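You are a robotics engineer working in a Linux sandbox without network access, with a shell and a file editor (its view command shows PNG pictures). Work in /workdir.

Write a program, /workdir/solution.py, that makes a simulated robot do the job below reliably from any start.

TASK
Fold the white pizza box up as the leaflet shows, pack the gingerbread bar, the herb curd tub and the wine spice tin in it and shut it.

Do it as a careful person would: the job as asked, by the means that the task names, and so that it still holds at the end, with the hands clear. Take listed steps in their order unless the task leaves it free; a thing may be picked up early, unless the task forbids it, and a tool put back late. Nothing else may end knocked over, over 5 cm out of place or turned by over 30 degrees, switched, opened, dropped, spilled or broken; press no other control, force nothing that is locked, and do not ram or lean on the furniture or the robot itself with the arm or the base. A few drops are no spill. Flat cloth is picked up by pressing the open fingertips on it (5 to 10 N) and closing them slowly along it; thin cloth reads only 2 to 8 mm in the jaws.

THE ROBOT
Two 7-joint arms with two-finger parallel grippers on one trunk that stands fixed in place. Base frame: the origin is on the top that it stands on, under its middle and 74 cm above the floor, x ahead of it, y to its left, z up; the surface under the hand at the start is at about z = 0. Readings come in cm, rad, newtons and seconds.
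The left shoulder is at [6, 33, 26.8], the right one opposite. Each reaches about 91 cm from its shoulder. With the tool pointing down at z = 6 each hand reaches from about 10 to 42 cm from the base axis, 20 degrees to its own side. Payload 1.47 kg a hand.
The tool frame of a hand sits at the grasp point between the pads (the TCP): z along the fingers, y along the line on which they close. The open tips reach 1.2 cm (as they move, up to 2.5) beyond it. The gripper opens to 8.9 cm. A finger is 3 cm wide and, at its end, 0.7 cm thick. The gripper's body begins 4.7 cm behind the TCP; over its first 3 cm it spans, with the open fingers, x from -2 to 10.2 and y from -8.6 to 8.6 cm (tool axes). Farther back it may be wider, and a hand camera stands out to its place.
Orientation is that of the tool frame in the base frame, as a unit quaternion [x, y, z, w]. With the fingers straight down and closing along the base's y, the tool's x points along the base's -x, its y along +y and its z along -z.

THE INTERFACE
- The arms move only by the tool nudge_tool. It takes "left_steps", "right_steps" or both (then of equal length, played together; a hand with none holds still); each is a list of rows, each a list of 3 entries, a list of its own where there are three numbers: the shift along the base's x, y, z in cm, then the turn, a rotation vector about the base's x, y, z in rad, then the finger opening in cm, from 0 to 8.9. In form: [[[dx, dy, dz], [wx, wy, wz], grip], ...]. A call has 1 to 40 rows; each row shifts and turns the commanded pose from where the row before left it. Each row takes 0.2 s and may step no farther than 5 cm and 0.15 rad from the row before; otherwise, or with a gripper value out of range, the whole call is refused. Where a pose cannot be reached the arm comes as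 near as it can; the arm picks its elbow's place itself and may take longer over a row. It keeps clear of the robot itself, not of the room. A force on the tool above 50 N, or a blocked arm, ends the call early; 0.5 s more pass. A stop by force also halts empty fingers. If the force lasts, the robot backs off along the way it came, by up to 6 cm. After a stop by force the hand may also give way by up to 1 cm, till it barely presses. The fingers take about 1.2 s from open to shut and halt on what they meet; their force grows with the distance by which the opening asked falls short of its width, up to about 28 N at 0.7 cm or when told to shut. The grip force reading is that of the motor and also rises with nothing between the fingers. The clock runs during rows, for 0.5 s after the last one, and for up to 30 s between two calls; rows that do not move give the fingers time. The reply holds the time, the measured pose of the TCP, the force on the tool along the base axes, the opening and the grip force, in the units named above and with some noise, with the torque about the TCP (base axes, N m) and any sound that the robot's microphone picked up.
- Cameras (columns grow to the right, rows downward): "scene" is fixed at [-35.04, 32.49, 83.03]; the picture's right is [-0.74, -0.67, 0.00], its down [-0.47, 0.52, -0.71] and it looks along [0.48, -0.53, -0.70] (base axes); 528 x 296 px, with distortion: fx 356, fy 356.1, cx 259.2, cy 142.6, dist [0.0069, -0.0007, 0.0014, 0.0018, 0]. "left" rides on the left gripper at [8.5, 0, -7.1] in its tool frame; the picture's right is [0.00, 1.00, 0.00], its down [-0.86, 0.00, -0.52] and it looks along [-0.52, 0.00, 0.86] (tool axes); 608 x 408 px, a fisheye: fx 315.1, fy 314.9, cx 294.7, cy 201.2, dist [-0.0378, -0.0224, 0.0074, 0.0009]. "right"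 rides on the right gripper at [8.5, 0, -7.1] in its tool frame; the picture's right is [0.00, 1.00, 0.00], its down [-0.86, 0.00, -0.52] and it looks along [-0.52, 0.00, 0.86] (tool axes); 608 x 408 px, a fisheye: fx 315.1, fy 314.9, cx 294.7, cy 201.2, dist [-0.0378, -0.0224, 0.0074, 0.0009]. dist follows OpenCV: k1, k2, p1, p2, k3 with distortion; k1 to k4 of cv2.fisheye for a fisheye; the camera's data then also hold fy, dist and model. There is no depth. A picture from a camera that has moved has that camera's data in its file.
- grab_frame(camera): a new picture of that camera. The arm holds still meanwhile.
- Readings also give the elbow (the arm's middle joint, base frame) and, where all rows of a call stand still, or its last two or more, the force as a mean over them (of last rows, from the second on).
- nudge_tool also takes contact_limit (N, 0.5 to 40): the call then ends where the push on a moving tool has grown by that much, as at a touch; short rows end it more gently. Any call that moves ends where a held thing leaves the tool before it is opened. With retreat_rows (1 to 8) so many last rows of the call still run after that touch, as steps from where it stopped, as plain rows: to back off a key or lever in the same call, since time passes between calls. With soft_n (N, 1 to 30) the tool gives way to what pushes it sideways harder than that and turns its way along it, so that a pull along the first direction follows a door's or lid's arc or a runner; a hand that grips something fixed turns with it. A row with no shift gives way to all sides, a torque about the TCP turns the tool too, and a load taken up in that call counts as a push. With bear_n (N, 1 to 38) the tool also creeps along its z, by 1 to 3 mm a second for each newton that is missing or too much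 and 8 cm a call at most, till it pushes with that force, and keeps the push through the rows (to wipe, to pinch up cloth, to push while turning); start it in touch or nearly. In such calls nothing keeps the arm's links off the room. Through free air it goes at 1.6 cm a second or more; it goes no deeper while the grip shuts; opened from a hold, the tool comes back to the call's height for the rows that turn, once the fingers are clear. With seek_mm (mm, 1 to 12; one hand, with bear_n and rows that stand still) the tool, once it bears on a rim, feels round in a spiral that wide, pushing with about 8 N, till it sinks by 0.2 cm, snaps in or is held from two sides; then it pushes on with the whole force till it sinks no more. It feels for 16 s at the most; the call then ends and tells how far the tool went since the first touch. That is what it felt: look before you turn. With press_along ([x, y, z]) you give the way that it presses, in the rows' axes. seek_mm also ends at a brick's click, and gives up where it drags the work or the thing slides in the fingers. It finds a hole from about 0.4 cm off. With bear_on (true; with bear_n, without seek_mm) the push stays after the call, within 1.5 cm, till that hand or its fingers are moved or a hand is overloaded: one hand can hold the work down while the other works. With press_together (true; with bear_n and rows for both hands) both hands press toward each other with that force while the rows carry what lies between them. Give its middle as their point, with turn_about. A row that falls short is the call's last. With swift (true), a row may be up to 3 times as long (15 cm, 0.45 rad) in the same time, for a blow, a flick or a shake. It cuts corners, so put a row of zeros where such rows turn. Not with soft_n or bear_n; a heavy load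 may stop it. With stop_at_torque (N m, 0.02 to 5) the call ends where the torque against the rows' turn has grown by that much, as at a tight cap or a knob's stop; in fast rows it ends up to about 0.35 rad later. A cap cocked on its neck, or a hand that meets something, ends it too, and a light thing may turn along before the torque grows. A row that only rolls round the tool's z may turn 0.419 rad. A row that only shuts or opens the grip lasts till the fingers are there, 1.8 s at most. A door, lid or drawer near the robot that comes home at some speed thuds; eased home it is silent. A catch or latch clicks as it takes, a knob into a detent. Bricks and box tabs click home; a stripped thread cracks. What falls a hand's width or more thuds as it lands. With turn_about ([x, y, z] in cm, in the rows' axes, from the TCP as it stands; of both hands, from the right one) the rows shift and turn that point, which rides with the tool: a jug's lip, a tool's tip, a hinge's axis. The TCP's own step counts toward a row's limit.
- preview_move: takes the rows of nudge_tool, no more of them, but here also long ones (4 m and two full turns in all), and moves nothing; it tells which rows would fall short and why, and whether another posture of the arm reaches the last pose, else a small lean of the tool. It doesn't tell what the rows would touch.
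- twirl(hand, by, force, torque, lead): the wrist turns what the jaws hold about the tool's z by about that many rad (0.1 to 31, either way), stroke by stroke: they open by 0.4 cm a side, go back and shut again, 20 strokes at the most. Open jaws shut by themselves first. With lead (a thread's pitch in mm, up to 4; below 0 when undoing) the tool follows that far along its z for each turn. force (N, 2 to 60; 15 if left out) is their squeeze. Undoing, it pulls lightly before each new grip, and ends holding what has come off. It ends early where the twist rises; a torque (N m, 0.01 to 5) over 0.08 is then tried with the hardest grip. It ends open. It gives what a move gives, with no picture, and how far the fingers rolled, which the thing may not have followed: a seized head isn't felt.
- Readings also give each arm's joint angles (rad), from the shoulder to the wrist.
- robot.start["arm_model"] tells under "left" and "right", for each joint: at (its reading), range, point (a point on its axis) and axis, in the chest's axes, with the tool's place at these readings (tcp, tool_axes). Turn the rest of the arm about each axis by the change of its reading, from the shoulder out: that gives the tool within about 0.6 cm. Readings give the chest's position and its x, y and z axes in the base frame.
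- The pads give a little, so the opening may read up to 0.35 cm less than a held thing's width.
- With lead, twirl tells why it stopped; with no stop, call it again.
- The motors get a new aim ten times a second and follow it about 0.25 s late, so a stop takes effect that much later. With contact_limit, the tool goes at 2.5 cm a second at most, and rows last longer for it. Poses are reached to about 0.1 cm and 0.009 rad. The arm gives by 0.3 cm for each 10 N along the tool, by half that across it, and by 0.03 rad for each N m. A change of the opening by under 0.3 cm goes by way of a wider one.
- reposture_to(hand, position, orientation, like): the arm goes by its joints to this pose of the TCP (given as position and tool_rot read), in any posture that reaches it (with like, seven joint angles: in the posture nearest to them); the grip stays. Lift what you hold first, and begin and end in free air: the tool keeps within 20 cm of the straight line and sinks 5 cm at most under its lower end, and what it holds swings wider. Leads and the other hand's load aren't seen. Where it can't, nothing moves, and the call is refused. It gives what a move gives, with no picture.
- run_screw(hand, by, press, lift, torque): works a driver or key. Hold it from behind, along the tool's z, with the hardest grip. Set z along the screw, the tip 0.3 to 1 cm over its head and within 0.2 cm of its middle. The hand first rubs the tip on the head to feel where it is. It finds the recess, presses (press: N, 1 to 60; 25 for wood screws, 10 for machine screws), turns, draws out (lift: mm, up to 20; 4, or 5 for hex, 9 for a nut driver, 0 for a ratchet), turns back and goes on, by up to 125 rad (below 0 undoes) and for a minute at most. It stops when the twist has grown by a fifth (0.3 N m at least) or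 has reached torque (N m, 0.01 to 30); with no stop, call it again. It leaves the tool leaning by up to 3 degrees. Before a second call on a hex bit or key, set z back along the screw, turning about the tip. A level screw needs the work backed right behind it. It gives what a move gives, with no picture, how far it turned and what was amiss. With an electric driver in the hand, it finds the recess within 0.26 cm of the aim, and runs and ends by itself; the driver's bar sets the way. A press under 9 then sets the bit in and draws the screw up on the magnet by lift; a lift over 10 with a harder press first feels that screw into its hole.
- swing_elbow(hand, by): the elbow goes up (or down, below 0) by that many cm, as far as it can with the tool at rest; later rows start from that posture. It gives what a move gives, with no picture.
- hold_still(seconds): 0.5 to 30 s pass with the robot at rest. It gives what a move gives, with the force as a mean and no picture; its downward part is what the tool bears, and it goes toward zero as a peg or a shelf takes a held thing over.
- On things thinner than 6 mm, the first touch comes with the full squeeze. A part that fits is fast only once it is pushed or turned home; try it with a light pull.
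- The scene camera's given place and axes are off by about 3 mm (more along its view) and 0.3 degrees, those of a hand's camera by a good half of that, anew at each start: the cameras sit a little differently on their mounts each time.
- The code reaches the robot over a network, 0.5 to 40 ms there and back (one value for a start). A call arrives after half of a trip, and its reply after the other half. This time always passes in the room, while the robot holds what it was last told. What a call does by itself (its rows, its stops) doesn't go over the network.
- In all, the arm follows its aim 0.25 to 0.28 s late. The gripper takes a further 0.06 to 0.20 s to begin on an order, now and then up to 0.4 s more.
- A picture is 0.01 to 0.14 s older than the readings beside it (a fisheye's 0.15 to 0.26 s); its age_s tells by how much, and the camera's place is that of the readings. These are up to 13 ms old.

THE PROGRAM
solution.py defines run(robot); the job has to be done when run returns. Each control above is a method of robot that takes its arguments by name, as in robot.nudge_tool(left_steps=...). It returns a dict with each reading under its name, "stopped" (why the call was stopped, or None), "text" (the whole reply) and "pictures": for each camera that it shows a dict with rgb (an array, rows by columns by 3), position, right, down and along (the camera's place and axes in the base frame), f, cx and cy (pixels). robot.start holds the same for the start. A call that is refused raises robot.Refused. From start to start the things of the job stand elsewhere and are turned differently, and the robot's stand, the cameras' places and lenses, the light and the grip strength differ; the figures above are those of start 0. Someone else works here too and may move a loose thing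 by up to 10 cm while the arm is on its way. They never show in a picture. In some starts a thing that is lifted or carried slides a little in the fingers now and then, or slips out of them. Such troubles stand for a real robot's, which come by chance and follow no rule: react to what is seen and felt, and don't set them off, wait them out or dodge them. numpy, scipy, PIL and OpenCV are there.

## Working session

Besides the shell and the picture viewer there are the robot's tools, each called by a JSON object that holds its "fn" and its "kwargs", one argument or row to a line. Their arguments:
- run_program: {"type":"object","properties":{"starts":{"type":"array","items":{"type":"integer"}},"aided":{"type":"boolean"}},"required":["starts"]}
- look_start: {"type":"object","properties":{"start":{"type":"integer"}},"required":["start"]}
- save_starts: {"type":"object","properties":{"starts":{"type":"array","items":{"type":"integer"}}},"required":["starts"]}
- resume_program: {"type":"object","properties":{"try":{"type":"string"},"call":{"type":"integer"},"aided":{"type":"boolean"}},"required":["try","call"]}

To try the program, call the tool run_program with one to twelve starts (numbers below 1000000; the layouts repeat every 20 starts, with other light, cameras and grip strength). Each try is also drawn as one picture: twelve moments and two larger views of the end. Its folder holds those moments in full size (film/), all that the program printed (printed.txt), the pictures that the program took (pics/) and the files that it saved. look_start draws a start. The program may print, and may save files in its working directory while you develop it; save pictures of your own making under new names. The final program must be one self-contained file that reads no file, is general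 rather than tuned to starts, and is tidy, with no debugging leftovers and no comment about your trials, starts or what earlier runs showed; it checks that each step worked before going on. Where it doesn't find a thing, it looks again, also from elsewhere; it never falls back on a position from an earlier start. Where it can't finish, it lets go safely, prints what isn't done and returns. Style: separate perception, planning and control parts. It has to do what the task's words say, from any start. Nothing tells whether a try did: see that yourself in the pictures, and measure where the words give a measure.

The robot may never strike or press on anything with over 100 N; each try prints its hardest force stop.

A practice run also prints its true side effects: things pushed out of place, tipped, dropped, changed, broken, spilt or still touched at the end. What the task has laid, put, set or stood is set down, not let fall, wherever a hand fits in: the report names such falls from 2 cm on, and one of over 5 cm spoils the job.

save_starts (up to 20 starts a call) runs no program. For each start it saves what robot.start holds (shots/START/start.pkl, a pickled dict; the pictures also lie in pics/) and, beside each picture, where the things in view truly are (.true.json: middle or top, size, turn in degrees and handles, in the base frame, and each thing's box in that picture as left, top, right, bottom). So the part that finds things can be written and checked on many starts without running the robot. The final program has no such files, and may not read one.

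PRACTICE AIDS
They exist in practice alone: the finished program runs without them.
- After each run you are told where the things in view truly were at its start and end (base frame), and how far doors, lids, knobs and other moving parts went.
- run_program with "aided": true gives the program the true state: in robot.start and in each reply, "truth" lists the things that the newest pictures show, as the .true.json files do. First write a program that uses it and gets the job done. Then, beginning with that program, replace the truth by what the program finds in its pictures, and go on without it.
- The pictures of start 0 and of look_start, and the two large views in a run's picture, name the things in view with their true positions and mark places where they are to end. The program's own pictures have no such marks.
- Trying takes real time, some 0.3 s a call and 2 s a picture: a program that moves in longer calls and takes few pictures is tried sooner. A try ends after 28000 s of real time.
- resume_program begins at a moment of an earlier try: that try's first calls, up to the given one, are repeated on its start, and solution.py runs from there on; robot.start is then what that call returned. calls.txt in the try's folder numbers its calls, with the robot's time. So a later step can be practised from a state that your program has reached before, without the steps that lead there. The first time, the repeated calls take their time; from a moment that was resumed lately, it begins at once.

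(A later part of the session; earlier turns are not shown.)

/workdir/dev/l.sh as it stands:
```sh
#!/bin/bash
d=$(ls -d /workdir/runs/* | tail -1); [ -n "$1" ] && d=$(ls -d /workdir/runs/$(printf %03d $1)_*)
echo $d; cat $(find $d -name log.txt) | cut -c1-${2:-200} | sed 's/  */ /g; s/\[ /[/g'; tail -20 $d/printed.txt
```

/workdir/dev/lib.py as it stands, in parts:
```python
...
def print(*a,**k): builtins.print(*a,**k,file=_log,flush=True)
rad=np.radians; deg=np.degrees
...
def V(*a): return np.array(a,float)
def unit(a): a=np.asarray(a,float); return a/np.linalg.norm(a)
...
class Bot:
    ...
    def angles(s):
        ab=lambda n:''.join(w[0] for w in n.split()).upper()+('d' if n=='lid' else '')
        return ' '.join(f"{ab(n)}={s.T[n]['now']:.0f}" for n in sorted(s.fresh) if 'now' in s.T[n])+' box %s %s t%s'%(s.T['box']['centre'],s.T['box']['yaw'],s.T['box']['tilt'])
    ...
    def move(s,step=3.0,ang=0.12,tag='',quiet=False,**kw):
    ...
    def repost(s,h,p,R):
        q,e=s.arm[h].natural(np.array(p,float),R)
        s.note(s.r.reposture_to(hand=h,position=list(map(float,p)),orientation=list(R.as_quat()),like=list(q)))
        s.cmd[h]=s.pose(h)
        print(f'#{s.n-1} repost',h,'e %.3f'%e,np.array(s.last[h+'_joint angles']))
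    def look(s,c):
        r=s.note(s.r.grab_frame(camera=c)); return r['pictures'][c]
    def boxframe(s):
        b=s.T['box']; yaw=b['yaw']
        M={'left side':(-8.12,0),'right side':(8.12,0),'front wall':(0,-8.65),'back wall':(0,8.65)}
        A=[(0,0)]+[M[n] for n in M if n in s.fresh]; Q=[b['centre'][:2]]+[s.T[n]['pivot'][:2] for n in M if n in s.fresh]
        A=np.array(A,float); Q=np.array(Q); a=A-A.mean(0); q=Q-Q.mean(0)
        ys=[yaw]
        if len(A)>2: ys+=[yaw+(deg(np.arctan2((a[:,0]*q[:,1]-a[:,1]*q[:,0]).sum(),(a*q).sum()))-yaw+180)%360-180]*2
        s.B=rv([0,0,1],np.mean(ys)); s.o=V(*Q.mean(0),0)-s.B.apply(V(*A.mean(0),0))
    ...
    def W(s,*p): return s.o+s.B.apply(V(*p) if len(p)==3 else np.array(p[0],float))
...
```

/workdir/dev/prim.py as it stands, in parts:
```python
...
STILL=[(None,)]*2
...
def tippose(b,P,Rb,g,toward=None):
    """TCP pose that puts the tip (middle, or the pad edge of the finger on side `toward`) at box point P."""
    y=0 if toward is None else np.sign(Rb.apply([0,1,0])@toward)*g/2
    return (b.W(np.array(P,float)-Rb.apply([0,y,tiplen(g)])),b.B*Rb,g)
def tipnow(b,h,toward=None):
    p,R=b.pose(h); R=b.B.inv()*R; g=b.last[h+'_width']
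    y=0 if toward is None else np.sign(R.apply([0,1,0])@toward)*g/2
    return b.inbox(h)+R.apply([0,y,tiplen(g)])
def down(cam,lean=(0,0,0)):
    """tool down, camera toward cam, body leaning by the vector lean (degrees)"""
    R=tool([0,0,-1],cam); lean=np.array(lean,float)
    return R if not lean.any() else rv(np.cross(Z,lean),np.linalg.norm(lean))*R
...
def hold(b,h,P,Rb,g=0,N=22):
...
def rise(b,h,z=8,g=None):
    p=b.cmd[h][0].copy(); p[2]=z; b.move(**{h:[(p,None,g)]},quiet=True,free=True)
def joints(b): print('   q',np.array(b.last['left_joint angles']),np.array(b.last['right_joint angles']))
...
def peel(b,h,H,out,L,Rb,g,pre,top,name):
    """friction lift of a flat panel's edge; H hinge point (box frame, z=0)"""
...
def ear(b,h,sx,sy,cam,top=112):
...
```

```bash
cd /workdir; grep -E "^#|_joint a|_position|stopped|^time" runs/021_start1/all.txt | sed -n '/^#5/,/^#10/p' | cut -c1-150; echo; grep -E "^#|_joint a|_position|stopped|^time" runs/020_start1/all.txt | sed -n '/^#7/,/^#9/p' | cut -c1-150;  grep -E "^#|right_joint a|right_position|stopped|^time" runs/017_start8/all.txt | sed -n '/^#5/,/^#13/p' | cut -c1-150
```

```text
#5
#6
time_s: 14.5
left_position: [18.28, 2.72, 3.12]
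left_joint angles: [0.941, -0.028, 0.248, 2.763, 0.009, 0.405, 1.18]
right_position: [20.1, -12.07, 3.28]
right_joint angles: [0.845, -0.276, 0.168, 3.009, 0.12, 0.41, 0.897]
#7
time_s: 17.9
left_position: [18.43, 2.81, 2.79]
left_joint angles: [0.937, -0.016, 0.246, 2.766, 0.0, 0.389, 1.182]
right_position: [20.03, -12.07, 2.79]
right_joint angles: [0.841, -0.251, 0.178, 3.014, 0.115, 0.377, 0.909]
#8
time_s: 19.1
left_position: [19.25, 3.51, 2.82]
left_joint angles: [0.92, -0.028, 0.232, 2.78, 0.021, 0.382, 1.127]
right_position: [20.64, -11.29, 2.84]
right_joint angles: [0.824, -0.215, 0.187, 2.974, 0.091, 0.391, 0.923]
stopped in row 4 (right hand): the force on the tool passed its limit at 50 N (the readings are from after the stop); the commanded pose is now the me
#9
time_s: 20.4
left_position: [19.21, 3.56, 15.01]
left_joint angles: [0.934, -0.414, 0.216, 2.676, 0.113, 0.866, 1.054]
right_position: [20.75, -11.52, 14.78]
right_joint angles: [0.829, -0.66, 0.152, 2.847, 0.105, 0.962, 0.89]
#10
#50
time_s: 92.8
left_position: [7.92, -13.15, 16.03]
left_joint angles: [1.585, 0.07, 0.016, 2.166, -0.216, 0.937, 0.244]
right_position: [20.76, -7.74, 13.92]
right_joint angles: [0.794, -0.284, 0.072, 2.587, 0.297, 1.108, -0.962]
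#51

#7
time_s: 17.9
left_position: [18.49, 2.89, 2.78]
left_joint angles: [0.942, -0.019, 0.239, 2.772, 0.009, 0.382, 1.173]
right_position: [19.99, -12.0, 2.79]
right_joint angles: [0.841, -0.253, 0.182, 3.016, 0.119, 0.374, 0.909]
#8
time_s: 20.6
left_position: [23.36, 4.19, 2.79]
left_joint angles: [0.857, 0.01, 0.169, 2.737, 0.002, 0.389, 1.019]
right_position: [23.38, -10.72, 2.72]
right_joint angles: [0.771, -0.141, 0.154, 2.911, 0.059, 0.374, 0.869]
#9
#5
time_s: 13.6
right_position: [13.54, -14.7, 2.26]
right_joint angles: [2.025, -0.969, -1.349, 3.089, -1.309, 0.981, 0.309]
#6
time_s: 17.3
right_position: [13.6, -14.71, 1.49]
right_joint angles: [2.051, -0.929, -1.4, 3.087, -1.361, 0.939, 0.333]
#7
time_s: 19.4
right_position: [16.19, -14.68, 1.39]
right_joint angles: [2.021, -0.932, -1.456, 3.033, -1.353, 0.941, 0.218]
#8
time_s: 20.4
right_position: [16.56, -14.78, 2.48]
right_joint angles: [1.962, -0.963, -1.374, 3.044, -1.302, 0.979, 0.192]
stopped in row 2 (right hand): the held thing left the tool; the commanded pose is now the measured one
#9
#10
time_s: 21.3
right_position: [15.15, -14.7, 2.06]
right_joint angles: [1.991, -0.937, -1.372, 3.072, -1.325, 0.948, 0.265]
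#11
time_s: 25.1
right_position: [15.14, -14.56, 1.47]
right_joint angles: [2.039, -0.901, -1.414, 3.056, -1.347, 0.918, 0.29]
#12
time_s: 27.2
right_position: [16.18, -11.61, 1.21]
right_joint angles: [2.251, -0.857, -1.508, 2.946, -1.342, 0.887, 0.353]
#13
```

```bash
cd /workdir
cat >> dev/prim.py <<'E'
def slide(b,h,P,Rb,c,N=7):
    hold(b,h,P,Rb,0,N); d=V(*c,0)-b.o
    b.move(**{h:[(b.cmd[h][0]+d+.3*unit(d),)]},step=.4,bear_n=N,tag='slide')
    rise(b,h,14)
E
cat dev/lib.py dev/prim.py - > solution.py <<'E'
def run(robot):
    b=Bot(robot); b.look('right'); b.boxframe()
    b.move(right=[(V(28,-14,18),)],left=[(V(10,-5,20),),(V(20,12,20),)],quiet=True)
    b.repost('right',V(24,-14,18),down(X)); b.repost('left',V(20,8,18),down(X))
    b.move(left=[(b.W(0,-6,12),)],right=[(V(26,-18,18),)],quiet=True)
    slide(b,'left',(0,-6),down(-X),(21,0))
    b.move(left=[(V(22,12,16),)],right=[(V(22,-6,16),)],quiet=True)
    b.look('left'); b.boxframe(); print(b.angles())
    hold(b,'right',(0,6.5),down(-X),0,10)
    ear(b,'left',-1,-1,-X); ear(b,'left',1,-1,-X)
    b.look('left'); rise(b,'right',12)
    b.move(right=[(b.W(-3,12,16),)],left=[(b.W(0,-6.5,12),)],quiet=True)
    b.look('right'); b.boxframe(); print(b.angles())
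    hold(b,'left',(0,-5.5),down(-X),0,10)
    ear(b,'right',-1,1,-X); ear(b,'right',1,1,-X)
    rise(b,'right',18)
    b.look('right'); b.boxframe(); print(b.angles())
E
```

```text
(no output)
```

{"fn": "resume_program", "kwargs": {
  "try": "021_start1",
  "call": 51,
  "aided": true
}}

```text
start 1: the program ran to its end; ended at 166 s after 37 calls; force stops 1, the hardest at 50 N; side effects: pbox is still touched; picture: runs/022_start1/film.png
truly, at the start (base frame, cm): white pizza box middle [16.6, -8.4, 0.2], turned -174.0 degrees; gingerbread bar middle [33.4, -47.8, 1.0], turned 51.0 degrees; white pizza box inside top [16.7, -8.6, 0.3], turned -174.0 degrees; herb curd tub middle [19.0, 18.1, 1.3], turned 158.0 degrees; wine spice tin middle [33.4, 19.9, 1.1], turned -19.0 degrees; leaflet middle [49.8, -11.4, 13.3], turned -93.0 degrees; white pizza box left front ear middle [26.0, 3.9, 0.2], turned to -0.0 degrees (shut 90.0, open 0.0); white pizza box left lid wing middle [28.4, -29.2, 0.2], turned to 0.0 degrees (shut 90.0, open 0.0); white pizza box left back ear middle [28.3, -18.2, 0.2], turned to 0.0 degrees (shut 90.0, open 0.0); white pizza box left side middle [27.1, -7.3, 0.2], turned to 0.0 degrees (shut 90.0, open 0.0); white pizza box lid middle [18.9, -29.9, 0.2], turned to 0.0 degrees (shut 90.0, open 0.0); white pizza box back wall middle [17.8, -19.4, 0.2], turned to -0.0 degrees (shut 90.0, open 0.0); white pizza box lid flap middle [19.9, -39.9, 0.2], turned to 0.0 degrees (shut 90.0, open 0.0); white pizza box front wall middle [15.5, 2.6, 0.2], turned to -0.0 degrees (shut 90.0, open 0.0); white pizza box wall top middle [15.2, 5.4, 0.2], turned to -0.0 degrees (shut 90.0, open 0.0); white pizza box inner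 wall middle [14.9, 8.0, 0.2], turned to 0.0 degrees (shut 90.0, open 0.0)
truly, at the end (base frame, cm): white pizza box middle [20.5, -2.5, 0.2], turned -177.0 degrees; gingerbread bar middle [33.4, -47.8, 1.0], turned 51.0 degrees; white pizza box inside top [20.5, -2.7, 0.3], turned -177.0 degrees; herb curd tub middle [19.0, 18.5, 1.3], turned 159.0 degrees; wine spice tin middle [33.4, 19.9, 1.1], turned -19.0 degrees; white pizza box front wall middle [19.9, 8.6, 0.2], turned to 0.0 degrees (shut 90.0, open 0.0); white pizza box left front ear middle [27.0, 7.8, 3.4], turned to 56.8 degrees (shut 90.0, open 0.0); white pizza box right front ear middle [12.8, 6.9, 3.5], turned to 57.6 degrees (shut 90.0, open 0.0); white pizza box wall top middle [19.7, 11.3, 0.2], turned to 0.5 degrees (shut 90.0, open 0.0); white pizza box left side middle [29.8, -1.9, 2.3], turned to 62.2 degrees (shut 90.0, open 0.0); white pizza box right side middle [11.2, -3.1, 2.3], turned to 60.9 degrees (shut 90.0, open 0.0); white pizza box inner wall middle [19.5, 14.0, 0.2], turned to -0.0 degrees (shut 90.0, open 0.0); white pizza box right back ear middle [13.8, -12.7, 3.3], turned to 56.9 degrees (shut 90.0, open 0.0); white pizza box back wall middle [21.2, -13.6, 0.2], turned to 0.0 degrees (shut 90.0, open 0.0); white pizza box left back ear middle [28.4, -11.9, 3.3], turned to 55.6 degrees (shut 90.0, open 0.0); white pizza box right lid wing middle [12.3, -25.0, 0.2], turned to 0.0 degrees (shut 90.0, open 0.0)
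truly, parts that move: white pizza box left front ear turns from 90 (shut) to 0 (open) degrees: -0 at the start, -0 to 114.9 on the way, 56.8 at the end; white pizza box left lid wing turns from 90 (shut) to 0 (open) degrees: 0 at the start, 0 to 0 on the way, 0 at the end; white pizza box left back ear turns from 90 (shut) to 0 (open) degrees: 0 at the start, 0 to 113.8 on the way, 55.6 at the end; white pizza box left side turns from 90 (shut) to 0 (open) degrees: 0 at the start, 0 to 127.8 on the way, 62.2 at the end; white pizza box lid turns from 90 (shut) to 0 (open) degrees: 0 at the start, -0.2 to 0.1 on the way, -0 at the end; white pizza box back wall turns from 90 (shut) to 0 (open) degrees: -0 at the start, -0.1 to 0.2 on the way, 0 at the end; white pizza box lid flap turns from 90 (shut) to 0 (open) degrees: 0 at the start, 0 to 0 on the way, 0 at the end; white pizza box front wall turns from 90 (shut) to 0 (open) degrees: -0 at the start, -0 to 0.1 on the way, 0 at the end
```

```bash
cd /workdir; dev/l.sh "" 260; python3 dev/mont.py $(ls runs | tail -1 | cut -c1-3 | sed 's/^0*//') 1 2 -3 -2 -1
```

```text
/workdir/runs/022_start1
#3 repost right e 0.000 [0.78 -0.71 0.03 2.78 0.02 1.07 0.79]
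#4 repost left e 0.000 [1.03 -0.59 0.03 2.72 0.02 1.02 1.04]
hold left (0, -6) d 0.30 [1.5 -1.23 7.5 ] [1.04 0.09 0.21 2.63 -0.05 0.42 1.38]
#10 slide l [-4.08 -13.82 2.72] e0.29 F [1.4 2.1 6.4] w 0.0 | o [0. 0. 0.] 
BW=-0 FW=0 IW=-0 LBE=0 LFE=0 LS=64 Ld=0 RBE=0 RFE=0 RS=63 WT=0 box [20.5, -2.5, 0.2] -177.0 t0
hold right (0, 6.5) d 0.45 [2.31 1.87 10.7 ] [0.82 -0.15 0.23 2.92 0.1 0.37 0.89]
#18 ear l [-4.94 -8.17 5.05] e0.20 F [-0.2 -1. 1.3] w 0.0 | o [2. 1. 11.] 
 left front ear=114.9 left side=70.0 box [20.5, -2.5, 0.2] -176.0 t0
 q [0.89 -0.09 0.07 2.75 0. 0.48 1.03] [0.82 -0.15 0.23 2.92 0.09 0.37 0.89]
 left front ear=56.9 left side=62.4 box [20.5, -2.5, 0.2] -176.0 t0
#21 ear l [5.04 -8. 4.94] e0.32 F [-0.1 -1.3 -0.1] w 0.0 | o [2. 1. 10.] 
 right front ear=117.1 right side=67.4 box [20.5, -2.5, 0.2] -177.0 t0
 q [1.01 -0.21 0.28 2.88 0.12 0.48 1.24] [0.82 -0.15 0.23 2.92 0.09 0.37 0.89]
 right front ear=57.6 right side=61.3 box [20.5, -2.5, 0.2] -177.0 t0
BW=0 FW=0 IW=-0 LBE=0 LFE=57 LS=62 Ld=-0 RBE=0 RFE=58 RS=61 WT=0 box [20.5, -2.5, 0.2] -177.0 t0
hold left (0, -5.5) d 0.24 [2.24 -1.13 11.4 ] [0.93 0. 0.2 2.75 -0.01 0.39 1.2 ]
#31 ear r [-4.95 8.19 5.31] e0.11 F [-0.5 -0.6 1.6] w 0.0 | o [2. -2. 9.] 
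 left back ear=113.8 left side=69.7 box [20.5, -2.5, 0.2] -177.0 t0
 q [0.93 0. 0.2 2.75 -0.01 0.39 1.2 ] [0.77 -0.19 0.09 2.84 0.04 0.49 0.76]
 left back ear=55.6 left side=62.2 box [20.5, -2.5, 0.2] -177.0 t0
#34 ear r [5.05 8.2 5.29] e0.12 F [-0.1 1. 0.9] w 0.0 | o [1. -1. 10.] 
 right back ear=115.1 right side=69.0 box [20.5, -2.5, 0.2] -177.0 t0
 q [0.93 0. 0.2 2.75 -0.01 0.39 1.2 ] [2.19 -1.04 -1.31 2.93 -1.2 1.11 1.9 ]
 right back ear=56.9 right side=60.9 box [20.5, -2.5, 0.2] -177.0 t0
BW=0 FW=0 IW=-0 LBE=56 LFE=57 LS=62 RBE=57 RFE=58 RLW=0 RS=61 WT=0 box [20.5, -2.5, 0.2] -177.0 t0
3 pictures
```

View /workdir/tmp/a.png

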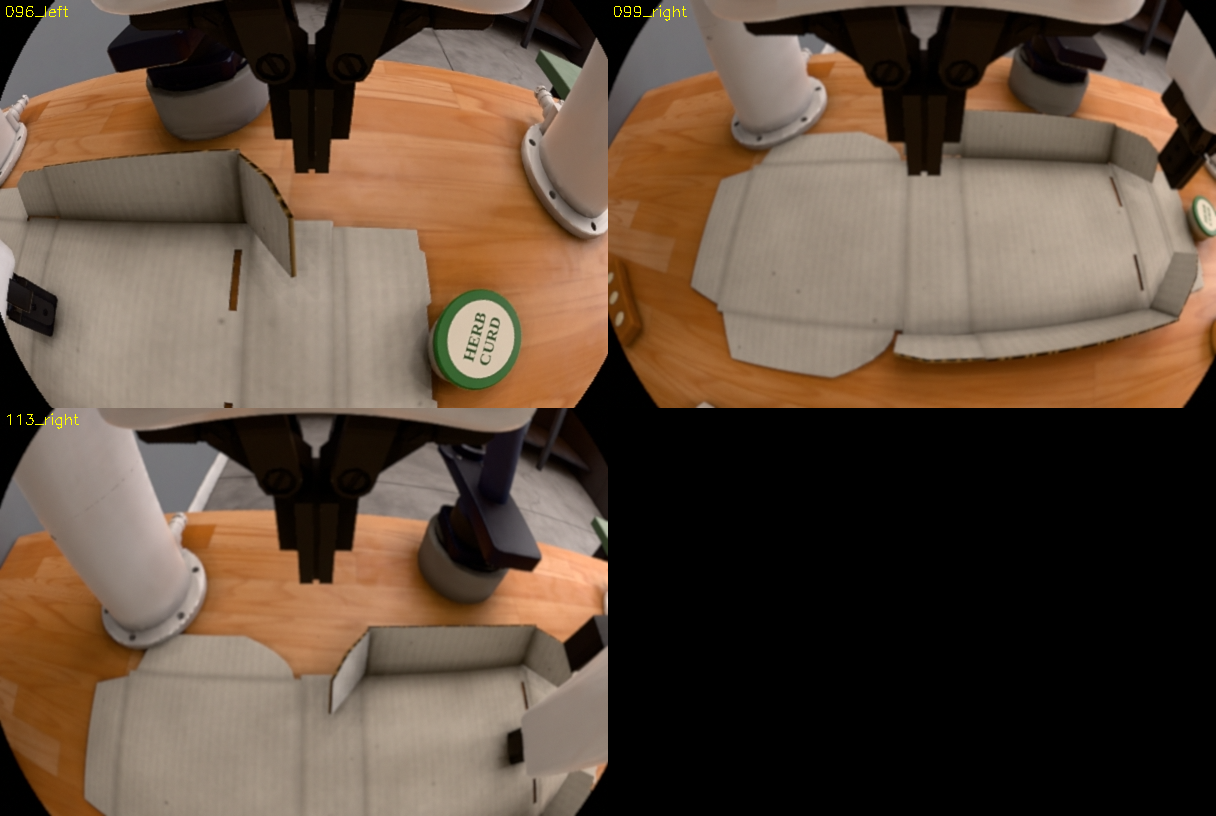

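```bash
cd /workdir
cat >> dev/prim.py <<'E'
def front(b):
    h='left'; out=-Y; g=3; Rb=down(-X,out*4); H=V(0,-8.65,0)
    peel(b,h,H,out,10.05,Rb,g,.5,34,'front wall'); joints(b)
    def P(x,z): return tippose(b,H+x*out+z*Z,Rb,g,out)
    def A(a,r=9): return P(r*np.cos(rad(a)),.15+r*np.sin(rad(a)))
    b.move(**{h:[P(10.8,3),P(10.8,.25)]},step=1.5,quiet=True)
    b.move(**{h:[P(9.8,.25),P(9.3,1.5),A(20,9.2),A(30),A(40),A(50)]},step=.8,tag='raise'); print(b.angles())
    return P,A
E
cat dev/lib.py dev/prim.py - > solution.py <<'E'
def run(robot):
    b=Bot(robot); b.look('right'); b.boxframe()
    b.move(right=[(V(28,-20,18),)],quiet=True)
    rise(b,'left',4)
    slide(b,'left',(0,-4),down(-X),(20.5,-9))
    b.move(left=[(V(21,10,14),)],quiet=True)
    b.repost('right',V(24,-16,14),down(-Y,X*15))
    b.look('right'); b.boxframe(); print(b.angles())
    Rh=down(Y,-X*15)
    hold(b,'right',(-1,7),Rh,0,20)
    P,A=front(b)
    for w in ([A(60),A(70)],[A(80),A(90)],[A(100)],[P(-2.6,8.6)],[P(-3.7,7.8)],[P(-4.3,6.8)]):
        b.move(left=w+STILL,step=.6,tag='raise'); b.look('right'); print(b.angles())
    b.move(left=[P(-3.7,7.8),P(-2.6,8.6),A(90),A(70),A(60,12)],step=1,tag='back'); b.look('right'); print(b.angles())
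E
```

```text
(no output)
```

{"fn": "resume_program", "kwargs": {
  "try": "022_start1",
  "call": 88,
  "aided": true
}}

```text
start 1: the program ran to its end; ended at 214 s after 34 calls; force stops 0; side effects: pbox is still touched; picture: runs/023_start1/film.png
truly, at the start (base frame, cm): white pizza box middle [16.6, -8.4, 0.2], turned -174.0 degrees; gingerbread bar middle [33.4, -47.8, 1.0], turned 51.0 degrees; white pizza box inside top [16.7, -8.6, 0.3], turned -174.0 degrees; herb curd tub middle [19.0, 18.1, 1.3], turned 158.0 degrees; wine spice tin middle [33.4, 19.9, 1.1], turned -19.0 degrees; leaflet middle [49.8, -11.4, 13.3], turned -93.0 degrees; white pizza box left front ear middle [26.0, 3.9, 0.2], turned to -0.0 degrees (shut 90.0, open 0.0); white pizza box left lid wing middle [28.4, -29.2, 0.2], turned to 0.0 degrees (shut 90.0, open 0.0); white pizza box left back ear middle [28.3, -18.2, 0.2], turned to 0.0 degrees (shut 90.0, open 0.0); white pizza box left side middle [27.1, -7.3, 0.2], turned to 0.0 degrees (shut 90.0, open 0.0); white pizza box lid middle [18.9, -29.9, 0.2], turned to 0.0 degrees (shut 90.0, open 0.0); white pizza box back wall middle [17.8, -19.4, 0.2], turned to -0.0 degrees (shut 90.0, open 0.0); white pizza box lid flap middle [19.9, -39.9, 0.2], turned to 0.0 degrees (shut 90.0, open 0.0); white pizza box front wall middle [15.5, 2.6, 0.2], turned to -0.0 degrees (shut 90.0, open 0.0); white pizza box wall top middle [15.2, 5.4, 0.2], turned to -0.0 degrees (shut 90.0, open 0.0); white pizza box inner wall middle [14.9, 8.0, 0.2], turned to 0.0 degrees (shut 90.0, open 0.0)
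truly, at the end (base frame, cm): white pizza box middle [20.6, -6.4, 0.1], turned -176.0 degrees; white pizza box inside top [20.6, -6.5, 0.3], turned -176.0 degrees; herb curd tub middle [19.0, 18.5, 1.3], turned 159.0 degrees; wine spice tin middle [33.4, 19.9, 1.1], turned -19.0 degrees; white pizza box back wall middle [21.5, -17.4, 0.2], turned to 0.3 degrees (shut 90.0, open 0.0); white pizza box left back ear middle [28.7, -15.6, 3.3], turned to 55.2 degrees (shut 90.0, open 0.0); white pizza box right back ear middle [14.1, -16.7, 3.3], turned to 56.5 degrees (shut 90.0, open 0.0); white pizza box left side middle [29.9, -5.6, 2.3], turned to 62.2 degrees (shut 90.0, open 0.0); white pizza box left front ear middle [26.9, 4.1, 3.4], turned to 56.5 degrees (shut 90.0, open 0.0); white pizza box right front ear middle [12.7, 3.0, 3.5], turned to 57.3 degrees (shut 90.0, open 0.0); white pizza box wall top middle [19.6, 7.4, 0.2], turned to 9.2 degrees (shut 90.0, open 0.0); white pizza box inner wall middle [19.3, 10.1, 0.6], turned to -1.5 degrees (shut 90.0, open 0.0); white pizza box right side middle [11.3, -7.1, 2.3], turned to 60.9 degrees (shut 90.0, open 0.0); white pizza box front wall middle [19.8, 4.7, 0.2], turned to -0.0 degrees (shut 90.0, open 0.0); white pizza box lid middle [22.3, -27.9, 0.2], turned to -0.3 degrees (shut 90.0, open 0.0); white pizza box left lid wing middle [31.9, -27.5, 0.2], turned to 0.0 degrees (shut 90.0, open 0.0)
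truly, parts that move: white pizza box left front ear turns from 90 (shut) to 0 (open) degrees: -0 at the start, -0 to 114.9 on the way, 56.5 at the end; white pizza box left lid wing turns from 90 (shut) to 0 (open) degrees: 0 at the start, 0 to 0 on the way, 0 at the end; white pizza box left back ear turns from 90 (shut) to 0 (open) degrees: 0 at the start, 0 to 113.8 on the way, 55.2 at the end; white pizza box left side turns from 90 (shut) to 0 (open) degrees: 0 at the start, 0 to 70 on the way, 62.2 at the end; white pizza box lid turns from 90 (shut) to 0 (open) degrees: 0 at the start, -0.3 to 0.1 on the way, -0.3 at the end; white pizza box back wall turns from 90 (shut) to 0 (open) degrees: -0 at the start, -0.1 to 0.3 on the way, 0.3 at the end; white pizza box lid flap turns from 90 (shut) to 0 (open) degrees: 0 at the start, 0 to 0 on the way, 0 at the end; white pizza box front wall turns from 90 (shut) to 0 (open) degrees: -0 at the start, -0.1 to 11.4 on the way, -0 at the end
```

```bash
cd /workdir; cat > dev/m.sh <<'E'
#!/bin/bash
cd /workdir; python3 dev/mont.py $(ls runs | tail -1 | cut -c1-3 | sed 's/^0*//') "$@"
E
chmod +x dev/m.sh; dev/l.sh "" 260; dev/m.sh .8 3 -6 -5 -4 -3 -2 -1
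```

```text
/workdir/runs/023_start1
hold left (0, -4) d 0.13 [4.06 -2.44 13.4 ] [0.93 0.04 0.21 2.7 -0.03 0.4 1.22]
#6 slide l [0.45 2.56 2.72] e0.22 F [0.1 -3.5 9.3] w 0.0 | o [0. -0. -0.] 
#9 repost right e 0.000 [0.62 -0.49 0. 2.74 0.17 1.11 2.1 ]
BW=0 FW=0 IW=-0 LBE=55 LFE=56 LLW=0 LS=62 Ld=-0 RBE=56 RFE=57 RS=61 WT=0 box [20.6, -6.3, 0.2] -176.0 t0
hold right (-1, 7) d 0.92 [3.76 0.75 20.3 ] [0.69 -0.09 0.09 2.82 0.31 0.64 2.02]
#17 peel l [0.07 -15.27 7.52] e0.31 F [-1.2 -6.7 2.2] w 3.12 | o [2. 3. 21.] 
 front wall=11.4 box [20.6, -6.4, 0.1] -176.0 t0
 front wall=-0.0 box [20.6, -6.3, 0.1] -176.0 t0
 q [0.92 -0.56 0.08 3.04 0.14 0.61 0.95] [0.69 -0.09 0.09 2.82 0.3 0.64 2.02]
#20 raise l [-0.05 -13.09 9.4 ] e0.23 F [-0. -0.3 -0.1] w 3.01 | o [3. 3. 21.] 
BW=0 FW=-0 IW=-2 LBE=55 LFE=56 LLW=0 LS=62 Ld=-0 RBE=56 RFE=57 RS=61 WT=9 box [20.6, -6.4, 0.1] -176.0 t0
#21 raise l [-0.09 -10.36 10.94] e0.26 F [0. 0.2 -0.1] w 3.01 | o [3. 3. 20.] 
BW=0 FW=-0 IW=-2 LBE=55 LFE=56 LLW=0 LS=62 Ld=-0 RBE=56 RFE=57 RLW=0 RS=61 WT=9 box [20.6, -6.4, 0.1] -176.0 t0
#23 raise l [-0.02 -7.32 11.58] e0.15 F [-0.5 0.2 0.9] w 3.01 | o [2. 4. 21.] 
BW=0 FW=-0 IW=-2 LBE=55 LFE=56 LLW=0 LS=62 Ld=-0 RBE=56 RFE=57 RLW=0 RS=61 WT=9 box [20.6, -6.4, 0.1] -176.0 t0
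#25 raise l [0.06 -5.7 11.41] e0.20 F [-0.5 0.5 -0.4] w 3.01 | o [2. 3. 21.] 
BW=0 FW=-0 IW=-2 LBE=55 LFE=56 LLW=0 LS=62 Ld=-0 RBE=56 RFE=57 RLW=0 RS=61 WT=9 box [20.6, -6.4, 0.1] -176.0 t0
#27 raise l [-0. -4.68 11.06] e0.12 F [0.3 -0.3 0.4] w 3.01 | o [2. 2. 20.] 
BW=0 FW=-0 IW=-2 LBE=55 LFE=56 LLW=0 LS=62 Ld=-0 RBE=56 RFE=57 RLW=0 RS=61 WT=9 box [20.6, -6.4, 0.1] -176.0 t0
#29 raise l [0.07 -3.57 10.18] e0.21 F [0.5 0.3 0.3] w 3.01 | o [2. 4. 19.] 
BW=0 FW=-0 IW=-2 LBE=55 LFE=56 LLW=0 LS=62 Ld=-0 RBE=56 RFE=57 RLW=0 RS=61 WT=9 box [20.6, -6.4, 0.1] -176.0 t0
#31 raise l [0.03 -2.97 9.17] e0.21 F [0.7 -0. -0.5] w 3.01 | o [3. 2. 21.] 
BW=0 FW=-0 IW=-2 LBE=55 LFE=56 LLW=0 LS=62 Ld=-0 RBE=56 RFE=57 RLW=0 RS=61 WT=9 box [20.6, -6.4, 0.1] -176.0 t0
#33 back l [-0.03 -13.31 12.87] e0.25 F [-0.8 -1.1 -0.9] w 3.01 | o [2. 3. 20.] 
BW=0 FW=-0 IW=-2 LBE=55 LFE=56 LLW=0 LS=62 Ld=-0 RBE=56 RFE=57 RLW=0 RS=61 WT=9 box [20.6, -6.4, 0.1] -176.0 t0
6 pictures
```

View /workdir/tmp/a.png

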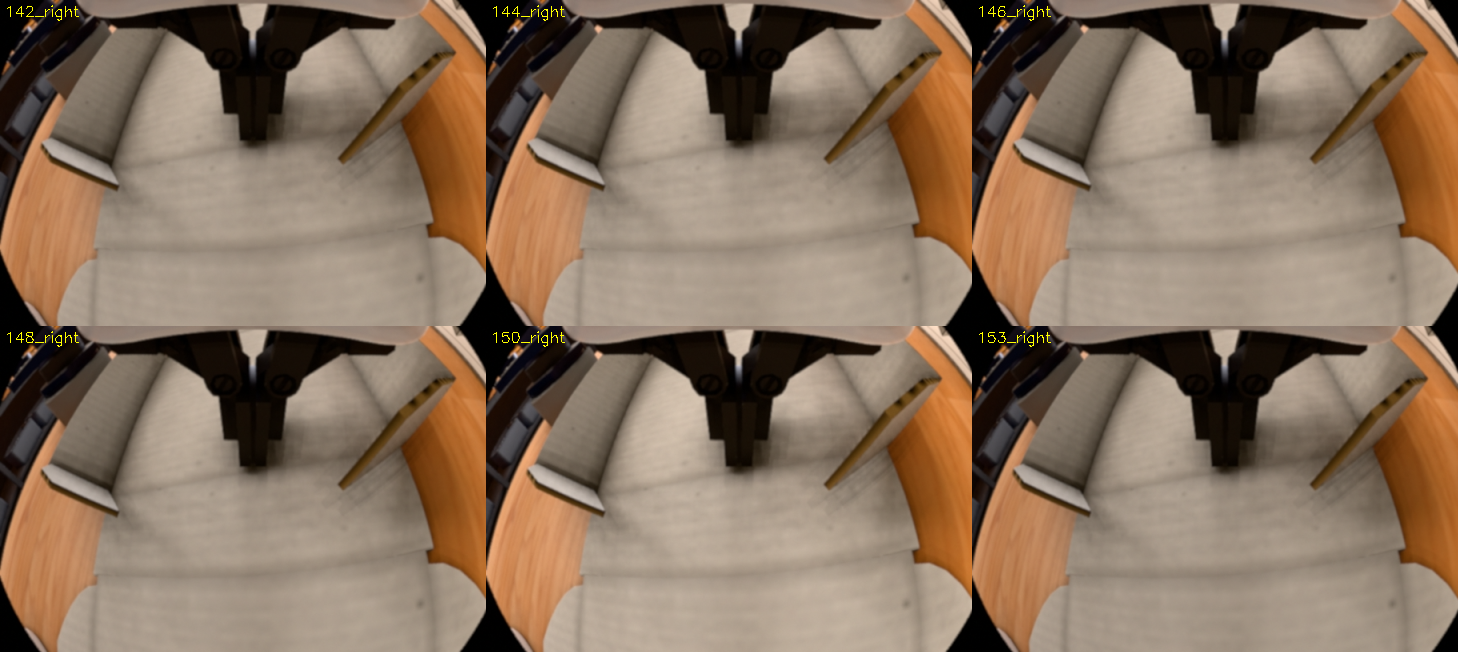

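```bash
cd /workdir
sed -n '88,106p' runs/023_start1/calls.txt | tr '\n' ';'
python3 - <<'E'
s=open('/workdir/dev/prim.py').read()
s=s[:s.index('def front')]+'''def front(b):
    h='left'; out=-Y; g=3; Rb=down(-X,out*4); H=V(0,-8.65,0); L=10.05
    def P(x,z,g=3,R=Rb): return tippose(b,H+x*out+z*Z,R,g,out)
    b.move(left=[P(L+.9,max(1,tipnow(b,h)[2])),P(L+.9,.5)],quiet=True)
    b.move(left=[P(L+.9,-.05)],step=.15,quiet=True)
    b.move(left=[P(L-.5,-.05),P(L-.55,1),P(L-.8,2),P(L-1.3,2.8)],step=.6,tag='peel'); print(b.angles())
    b.move(left=[P(L-2.5,2.9),P(5.9,2.6,3,down(-X))],step=.6,tag='curl'); print(b.angles()); b.look('left')
    def C(a): return tippose(b,H+(4.85*np.cos(rad(a))+.5*np.cos(rad(45+a/2)))*out+(.15+4.85*np.sin(rad(a))+2.5)*Z,down(-X),0)
    b.move(left=[tippose(b,H+5.5*out+2.7*Z,down(-X),0)]+STILL*3,step=.3,tag='pinch'); print(b.angles())
    for w in ((10,20,30),(40,50,60),(70,80),(90,)):
        b.move(left=[C(a) for a in w]+STILL,step=.5,tag='raise'); b.look('left'); print(b.angles())
'''
open('/workdir/dev/prim.py','w').write(s)
E
cat dev/lib.py dev/prim.py - > solution.py <<'E'
def run(robot):
    b=Bot(robot); b.look('left'); b.boxframe()
    front(b)
E
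```

```text
88 166.0 s grab_frame;89 166.1 s grab_frame;90 167.8 s nudge_tool;91 168.5 s nudge_tool;92 169.4 s nudge_tool;93 171.6 s nudge_tool;94 175.7 s nudge_tool;95 177.0 s nudge_tool;96 178.8 s nudge_tool;97 180.8 s reposture_to;98 180.9 s grab_frame;99 182.7 s nudge_tool;100 185.3 s nudge_tool;101 187.0 s nudge_tool;102 188.3 s nudge_tool;103 189.8 s nudge_tool;104 191.2 s nudge_tool;105 194.1 s nudge_tool;106 195.8 s nudge_tool;
```

{"fn": "resume_program", "kwargs": {
  "try": "023_start1",
  "call": 102,
  "aided": true
}}

```text
start 1: the program ran to its end; ended at 205 s after 15 calls; force stops 0; side effects: pbox is still touched; picture: runs/024_start1/film.png
truly, at the start (base frame, cm): white pizza box middle [16.6, -8.4, 0.2], turned -174.0 degrees; gingerbread bar middle [33.4, -47.8, 1.0], turned 51.0 degrees; white pizza box inside top [16.7, -8.6, 0.3], turned -174.0 degrees; herb curd tub middle [19.0, 18.1, 1.3], turned 158.0 degrees; wine spice tin middle [33.4, 19.9, 1.1], turned -19.0 degrees; leaflet middle [49.8, -11.4, 13.3], turned -93.0 degrees; white pizza box left front ear middle [26.0, 3.9, 0.2], turned to -0.0 degrees (shut 90.0, open 0.0); white pizza box left lid wing middle [28.4, -29.2, 0.2], turned to 0.0 degrees (shut 90.0, open 0.0); white pizza box left back ear middle [28.3, -18.2, 0.2], turned to 0.0 degrees (shut 90.0, open 0.0); white pizza box left side middle [27.1, -7.3, 0.2], turned to 0.0 degrees (shut 90.0, open 0.0); white pizza box lid middle [18.9, -29.9, 0.2], turned to 0.0 degrees (shut 90.0, open 0.0); white pizza box back wall middle [17.8, -19.4, 0.2], turned to -0.0 degrees (shut 90.0, open 0.0); white pizza box lid flap middle [19.9, -39.9, 0.2], turned to 0.0 degrees (shut 90.0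, open 0.0); white pizza box front wall middle [15.5, 2.6, 0.2], turned to -0.0 degrees (shut 90.0, open 0.0); white pizza box wall top middle [15.2, 5.4, 0.2], turned to -0.0 degrees (shut 90.0, open 0.0); white pizza box inner wall middle [14.9, 8.0, 0.2], turned to 0.0 degrees (shut 90.0, open 0.0)
truly, at the end (base frame, cm): white pizza box middle [20.9, -9.1, 0.2], turned -175.0 degrees; white pizza box inside top [21.0, -9.2, 0.3], turned -175.0 degrees; herb curd tub middle [19.0, 18.5, 1.3], turned 159.0 degrees; wine spice tin middle [33.4, 19.9, 1.1], turned -19.0 degrees; white pizza box back wall middle [21.8, -20.1, 0.2], turned to 0.4 degrees (shut 90.0, open 0.0); white pizza box left back ear middle [29.0, -18.3, 3.3], turned to 54.9 degrees (shut 90.0, open 0.0); white pizza box left side middle [30.2, -8.3, 2.3], turned to 62.2 degrees (shut 90.0, open 0.0); white pizza box left front ear middle [27.2, 1.4, 3.4], turned to 56.2 degrees (shut 90.0, open 0.0); white pizza box front wall middle [20.1, 2.0, 0.2], turned to 0.0 degrees (shut 90.0, open 0.0); white pizza box right front ear middle [13.0, 0.2, 3.4], turned to 57.0 degrees (shut 90.0, open 0.0); white pizza box wall top middle [19.8, 4.7, 0.2], turned to 1.3 degrees (shut 90.0, open 0.0); white pizza box right back ear middle [14.4, -19.4, 3.3], turned to 56.2 degrees (shut 90.0, open 0.0); white pizza box inner wall middle [19.6, 7.4, 0.5], turned to 7.0 degrees (shut 90.0, open 0.0); white pizza box right side middle [11.6, -9.8, 2.3], turned to 60.9 degrees (shut 90.0, open 0.0); white pizza box lid middle [22.7, -30.6, 0.2], turned to -0.4 degrees (shut 90.0, open 0.0); white pizza box left lid wing middle [32.2, -30.2, 0.2], turned to 0.0 degrees (shut 90.0, open 0.0)
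truly, parts that move: white pizza box left front ear turns from 90 (shut) to 0 (open) degrees: -0 at the start, -0 to 56.8 on the way, 56.2 at the end; white pizza box left lid wing turns from 90 (shut) to 0 (open) degrees: 0 at the start, 0 to 0 on the way, 0 at the end; white pizza box left back ear turns from 90 (shut) to 0 (open) degrees: 0 at the start, 0 to 55.6 on the way, 54.9 at the end; white pizza box left side turns from 90 (shut) to 0 (open) degrees: 0 at the start, 0 to 62.2 on the way, 62.2 at the end; white pizza box lid turns from 90 (shut) to 0 (open) degrees: 0 at the start, -0.6 to 0 on the way, -0.4 at the end; white pizza box back wall turns from 90 (shut) to 0 (open) degrees: -0 at the start, -0 to 0.5 on the way, 0.4 at the end; white pizza box lid flap turns from 90 (shut) to 0 (open) degrees: 0 at the start, 0 to 0 on the way, 0 at the end; white pizza box front wall turns from 90 (shut) to 0 (open) degrees: -0 at the start, -0.2 to 6.1 on the way, 0 at the end
```

```bash
cd /workdir; dev/l.sh "" 260; dev/m.sh .8 3 -6 -5 -4 -3 -2 -1
```

```text
/workdir/runs/024_start1
#4 peel l [0.25 -16.65 5.29] e0.63 F [-2.8 -8.6 0.8] w 3.15 | o [4. 3. 21.] 
BW=0 FW=6 IW=10 LBE=55 LFE=56 LS=62 Ld=-0 RBE=56 RFE=57 RS=61 WT=10 box [20.6, -6.3, 0.1] -176.0 t0
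#5 curl l [0.26 -14.48 4.97] e1.46 F [0.4 -29.5 16. ] w 3.61 | o [-1. 13. 24.] 
BW=0 FW=-0 IW=23 LBE=55 LFE=56 LS=62 Ld=-0 RBE=56 RFE=57 RS=61 WT=10 box [20.8, -7.7, 0.1] -175.0 t0
#7 pinch l [0.17 -14.98 5.09] e0.85 F [-0. -19.7 9.1] w 0.01 | o [-0. 11. 23.] 
BW=0 FW=-0 IW=21 LBE=55 LFE=56 LS=62 Ld=-1 RBE=56 RFE=57 RS=61 WT=11 box [20.9, -9.1, 0.1] -175.0 t0
#8 raise l [0.03 -13.68 6.11] e1.52 F [-0.1 0. 0.4] w 0.0 | o [-0. 1. 4.] STOP ['stopped in row 4 (left hand): the held thing left the tool; the commanded pose is now the measured one']
BW=0 FW=0 IW=7 LBE=55 LFE=56 LS=62 Ld=-0 RBE=56 RFE=57 RS=61 WT=1 box [20.9, -9.1, 0.2] -175.0 t0
#10 raise l [-0.02 -11.18 9.23] e0.07 F [-0.3 -0.9 -0.8] w 0.0 | o [-0. 1. 4.] 
BW=0 FW=0 IW=7 LBE=55 LFE=56 LS=62 Ld=-0 RBE=56 RFE=57 RS=61 WT=1 box [20.9, -9.1, 0.2] -175.0 t0
#12 raise l [-0.03 -9.53 9.8 ] e0.07 F [0.2 -0.3 -0.2] w 0.0 | o [1. 1. 4.] 
BW=0 FW=0 IW=7 LBE=55 LFE=56 LS=62 Ld=-0 RBE=56 RFE=57 RS=61 WT=1 box [20.9, -9.1, 0.2] -175.0 t0
#14 raise l [0.03 -8.65 10.02] e0.09 F [0.7 -0.6 0.2] w 0.0 | o [0. 1. 4.] 
BW=0 FW=0 IW=7 LBE=55 LFE=56 LS=62 Ld=-0 RBE=56 RFE=57 RS=61 WT=1 box [20.9, -9.1, 0.2] -175.0 t0
6 pictures
```

View /workdir/tmp/a.png

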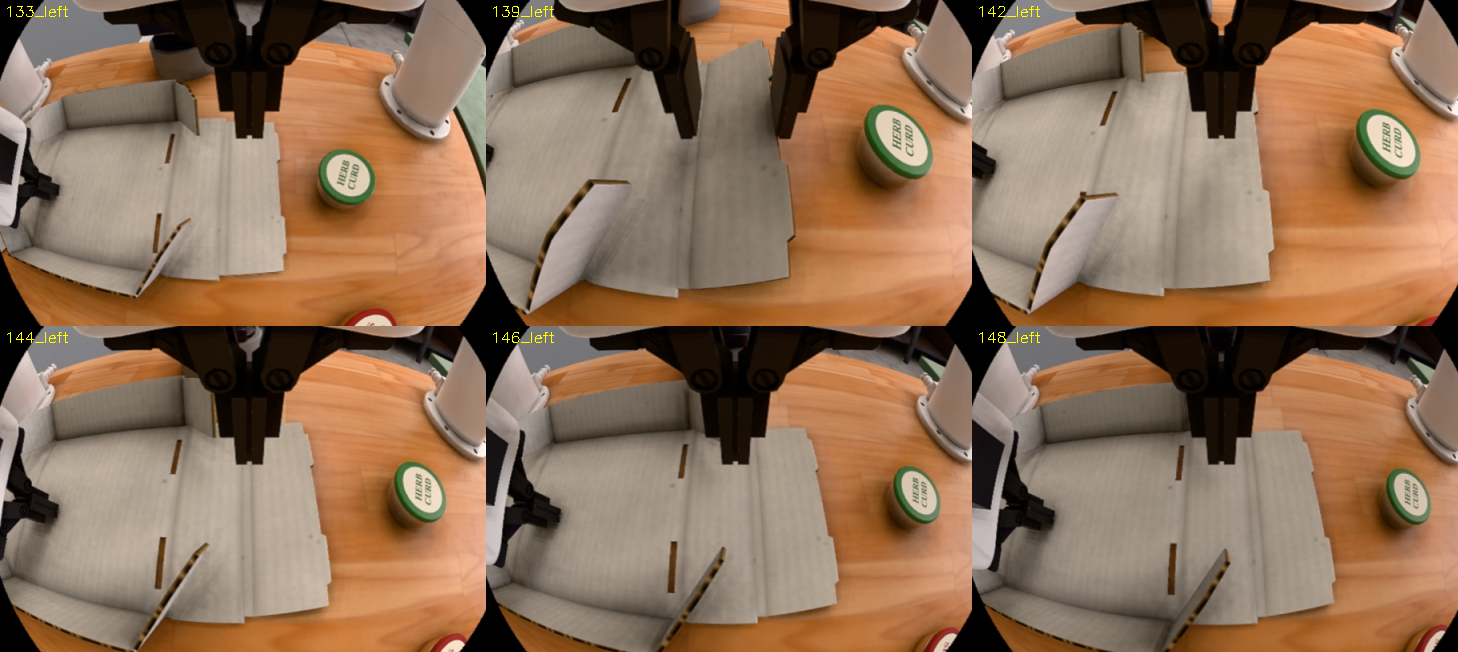

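```bash
cd /workdir
python3 - <<'E'
s=open('/workdir/dev/prim.py').read()
s=s[:s.index('def front')]+'''def front(b):
    h='left'; out=-Y; g=3; Rb=down(-X,out*4); H=V(0,-8.65,0); L=10.05
    def P(x,z,g=3,R=Rb): return tippose(b,H+x*out+z*Z,R,g,out)
    def A(a,r,m): return P(r*np.cos(rad(a)),.15+r*np.sin(rad(a))-m)
    b.move(left=[P(L+.9,max(1,tipnow(b,h)[2])),P(L+.9,.5)],quiet=True)
    b.move(left=[P(L+.9,-.05)],step=.15,quiet=True)
    b.move(left=[P(L-.4,-.05)]+STILL,step=.4,tag='seat'); e=(tipnow(b,h,out)-H)@out; print('edge',e)
    b.move(left=[A(a,L-.45,.2) for a in (6,12,18,24,30,36,42)],step=1.2,tag='peel'); print(b.angles())
    b.move(left=[P(L+.9,6),P(L+.9,.3)],step=1.5,quiet=True); print(b.angles())
    b.move(left=[P(L-.45,.3)]+[A(a,L-.35,1.2) for a in (15,22,29,36,43,50)],step=1.2,tag='raise'); print(b.angles())
    for w in ((57,64,71),(78,85),(92,),(99,)):
        b.move(left=[A(a,L-.35,1.2) for a in w]+STILL,step=.7,tag='raise'); b.look('left'); print(b.angles())
    for w in ((-2.7,8),(-3.6,7.2),(-4.2,6.2)):
        b.move(left=[P(*w)]+STILL,step=.5,tag='roll'); b.look('left'); print(b.angles())
'''
open('/workdir/dev/prim.py','w').write(s)
E
cat dev/lib.py dev/prim.py - > solution.py <<'E'
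def run(robot):
    b=Bot(robot); b.look('left'); b.boxframe()
    front(b)
E
```

```text
(no output)
```

{"fn": "resume_program", "kwargs": {
  "try": "023_start1",
  "call": 102,
  "aided": true
}}

```text
start 1: the program ran to its end; ended at 209 s after 21 calls; force stops 0; side effects: pbox is still touched; picture: runs/025_start1/film.png
truly, at the start (base frame, cm): white pizza box middle [16.6, -8.4, 0.2], turned -174.0 degrees; gingerbread bar middle [33.4, -47.8, 1.0], turned 51.0 degrees; white pizza box inside top [16.7, -8.6, 0.3], turned -174.0 degrees; herb curd tub middle [19.0, 18.1, 1.3], turned 158.0 degrees; wine spice tin middle [33.4, 19.9, 1.1], turned -19.0 degrees; leaflet middle [49.8, -11.4, 13.3], turned -93.0 degrees; white pizza box left front ear middle [26.0, 3.9, 0.2], turned to -0.0 degrees (shut 90.0, open 0.0); white pizza box left lid wing middle [28.4, -29.2, 0.2], turned to 0.0 degrees (shut 90.0, open 0.0); white pizza box left back ear middle [28.3, -18.2, 0.2], turned to 0.0 degrees (shut 90.0, open 0.0); white pizza box left side middle [27.1, -7.3, 0.2], turned to 0.0 degrees (shut 90.0, open 0.0); white pizza box lid middle [18.9, -29.9, 0.2], turned to 0.0 degrees (shut 90.0, open 0.0); white pizza box back wall middle [17.8, -19.4, 0.2], turned to -0.0 degrees (shut 90.0, open 0.0); white pizza box lid flap middle [19.9, -39.9, 0.2], turned to 0.0 degrees (shut 90.0, open 0.0); white pizza box front wall middle [15.5, 2.6, 0.2], turned to -0.0 degrees (shut 90.0, open 0.0); white pizza box wall top middle [15.2, 5.4, 0.2], turned to -0.0 degrees (shut 90.0, open 0.0); white pizza box inner wall middle [14.9, 8.0, 0.2], turned to 0.0 degrees (shut 90.0, open 0.0)
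truly, at the end (base frame, cm): white pizza box middle [20.7, -6.4, 0.2], turned -176.0 degrees; white pizza box inside top [20.7, -6.6, 0.3], turned -176.0 degrees; herb curd tub middle [19.0, 18.5, 1.3], turned 159.0 degrees; wine spice tin middle [33.4, 19.9, 1.1], turned -19.0 degrees; white pizza box back wall middle [21.4, -17.5, 0.2], turned to 0.0 degrees (shut 90.0, open 0.0); white pizza box left back ear middle [28.6, -15.8, 3.3], turned to 55.2 degrees (shut 90.0, open 0.0); white pizza box right back ear middle [14.0, -16.7, 3.3], turned to 56.5 degrees (shut 90.0, open 0.0); white pizza box left side middle [29.9, -5.8, 2.3], turned to 62.2 degrees (shut 90.0, open 0.0); white pizza box left front ear middle [27.1, 3.9, 3.4], turned to 56.5 degrees (shut 90.0, open 0.0); white pizza box right front ear middle [12.9, 3.0, 3.4], turned to 57.3 degrees (shut 90.0, open 0.0); white pizza box front wall middle [19.9, 4.6, 0.2], turned to 0.0 degrees (shut 90.0, open 0.0); white pizza box right side middle [11.4, -7.1, 2.3], turned to 60.9 degrees (shut 90.0, open 0.0); white pizza box wall top middle [19.8, 7.3, 0.2], turned to -0.1 degrees (shut 90.0, open 0.0); white pizza box lid middle [22.1, -28.0, 0.2], turned to -0.0 degrees (shut 90.0, open 0.0); white pizza box inner wall middle [19.6, 10.0, 0.2], turned to 0.1 degrees (shut 90.0, open 0.0); white pizza box left lid wing middle [31.7, -27.7, 0.2], turned to 0.0 degrees (shut 90.0, open 0.0)
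truly, parts that move: white pizza box left front ear turns from 90 (shut) to 0 (open) degrees: -0 at the start, -0 to 56.5 on the way, 56.5 at the end; white pizza box left lid wing turns from 90 (shut) to 0 (open) degrees: 0 at the start, 0 to 0 on the way, 0 at the end; white pizza box left back ear turns from 90 (shut) to 0 (open) degrees: 0 at the start, 0 to 55.2 on the way, 55.2 at the end; white pizza box left side turns from 90 (shut) to 0 (open) degrees: 0 at the start, 0 to 62.2 on the way, 62.2 at the end; white pizza box lid turns from 90 (shut) to 0 (open) degrees: 0 at the start, -0.2 to 0 on the way, -0 at the end; white pizza box back wall turns from 90 (shut) to 0 (open) degrees: -0 at the start, -0 to 0.2 on the way, 0 at the end; white pizza box lid flap turns from 90 (shut) to 0 (open) degrees: 0 at the start, 0 to 0 on the way, 0 at the end; white pizza box front wall turns from 90 (shut) to 0 (open) degrees: -0 at the start, -0 to 0.1 on the way, 0 at the end
```

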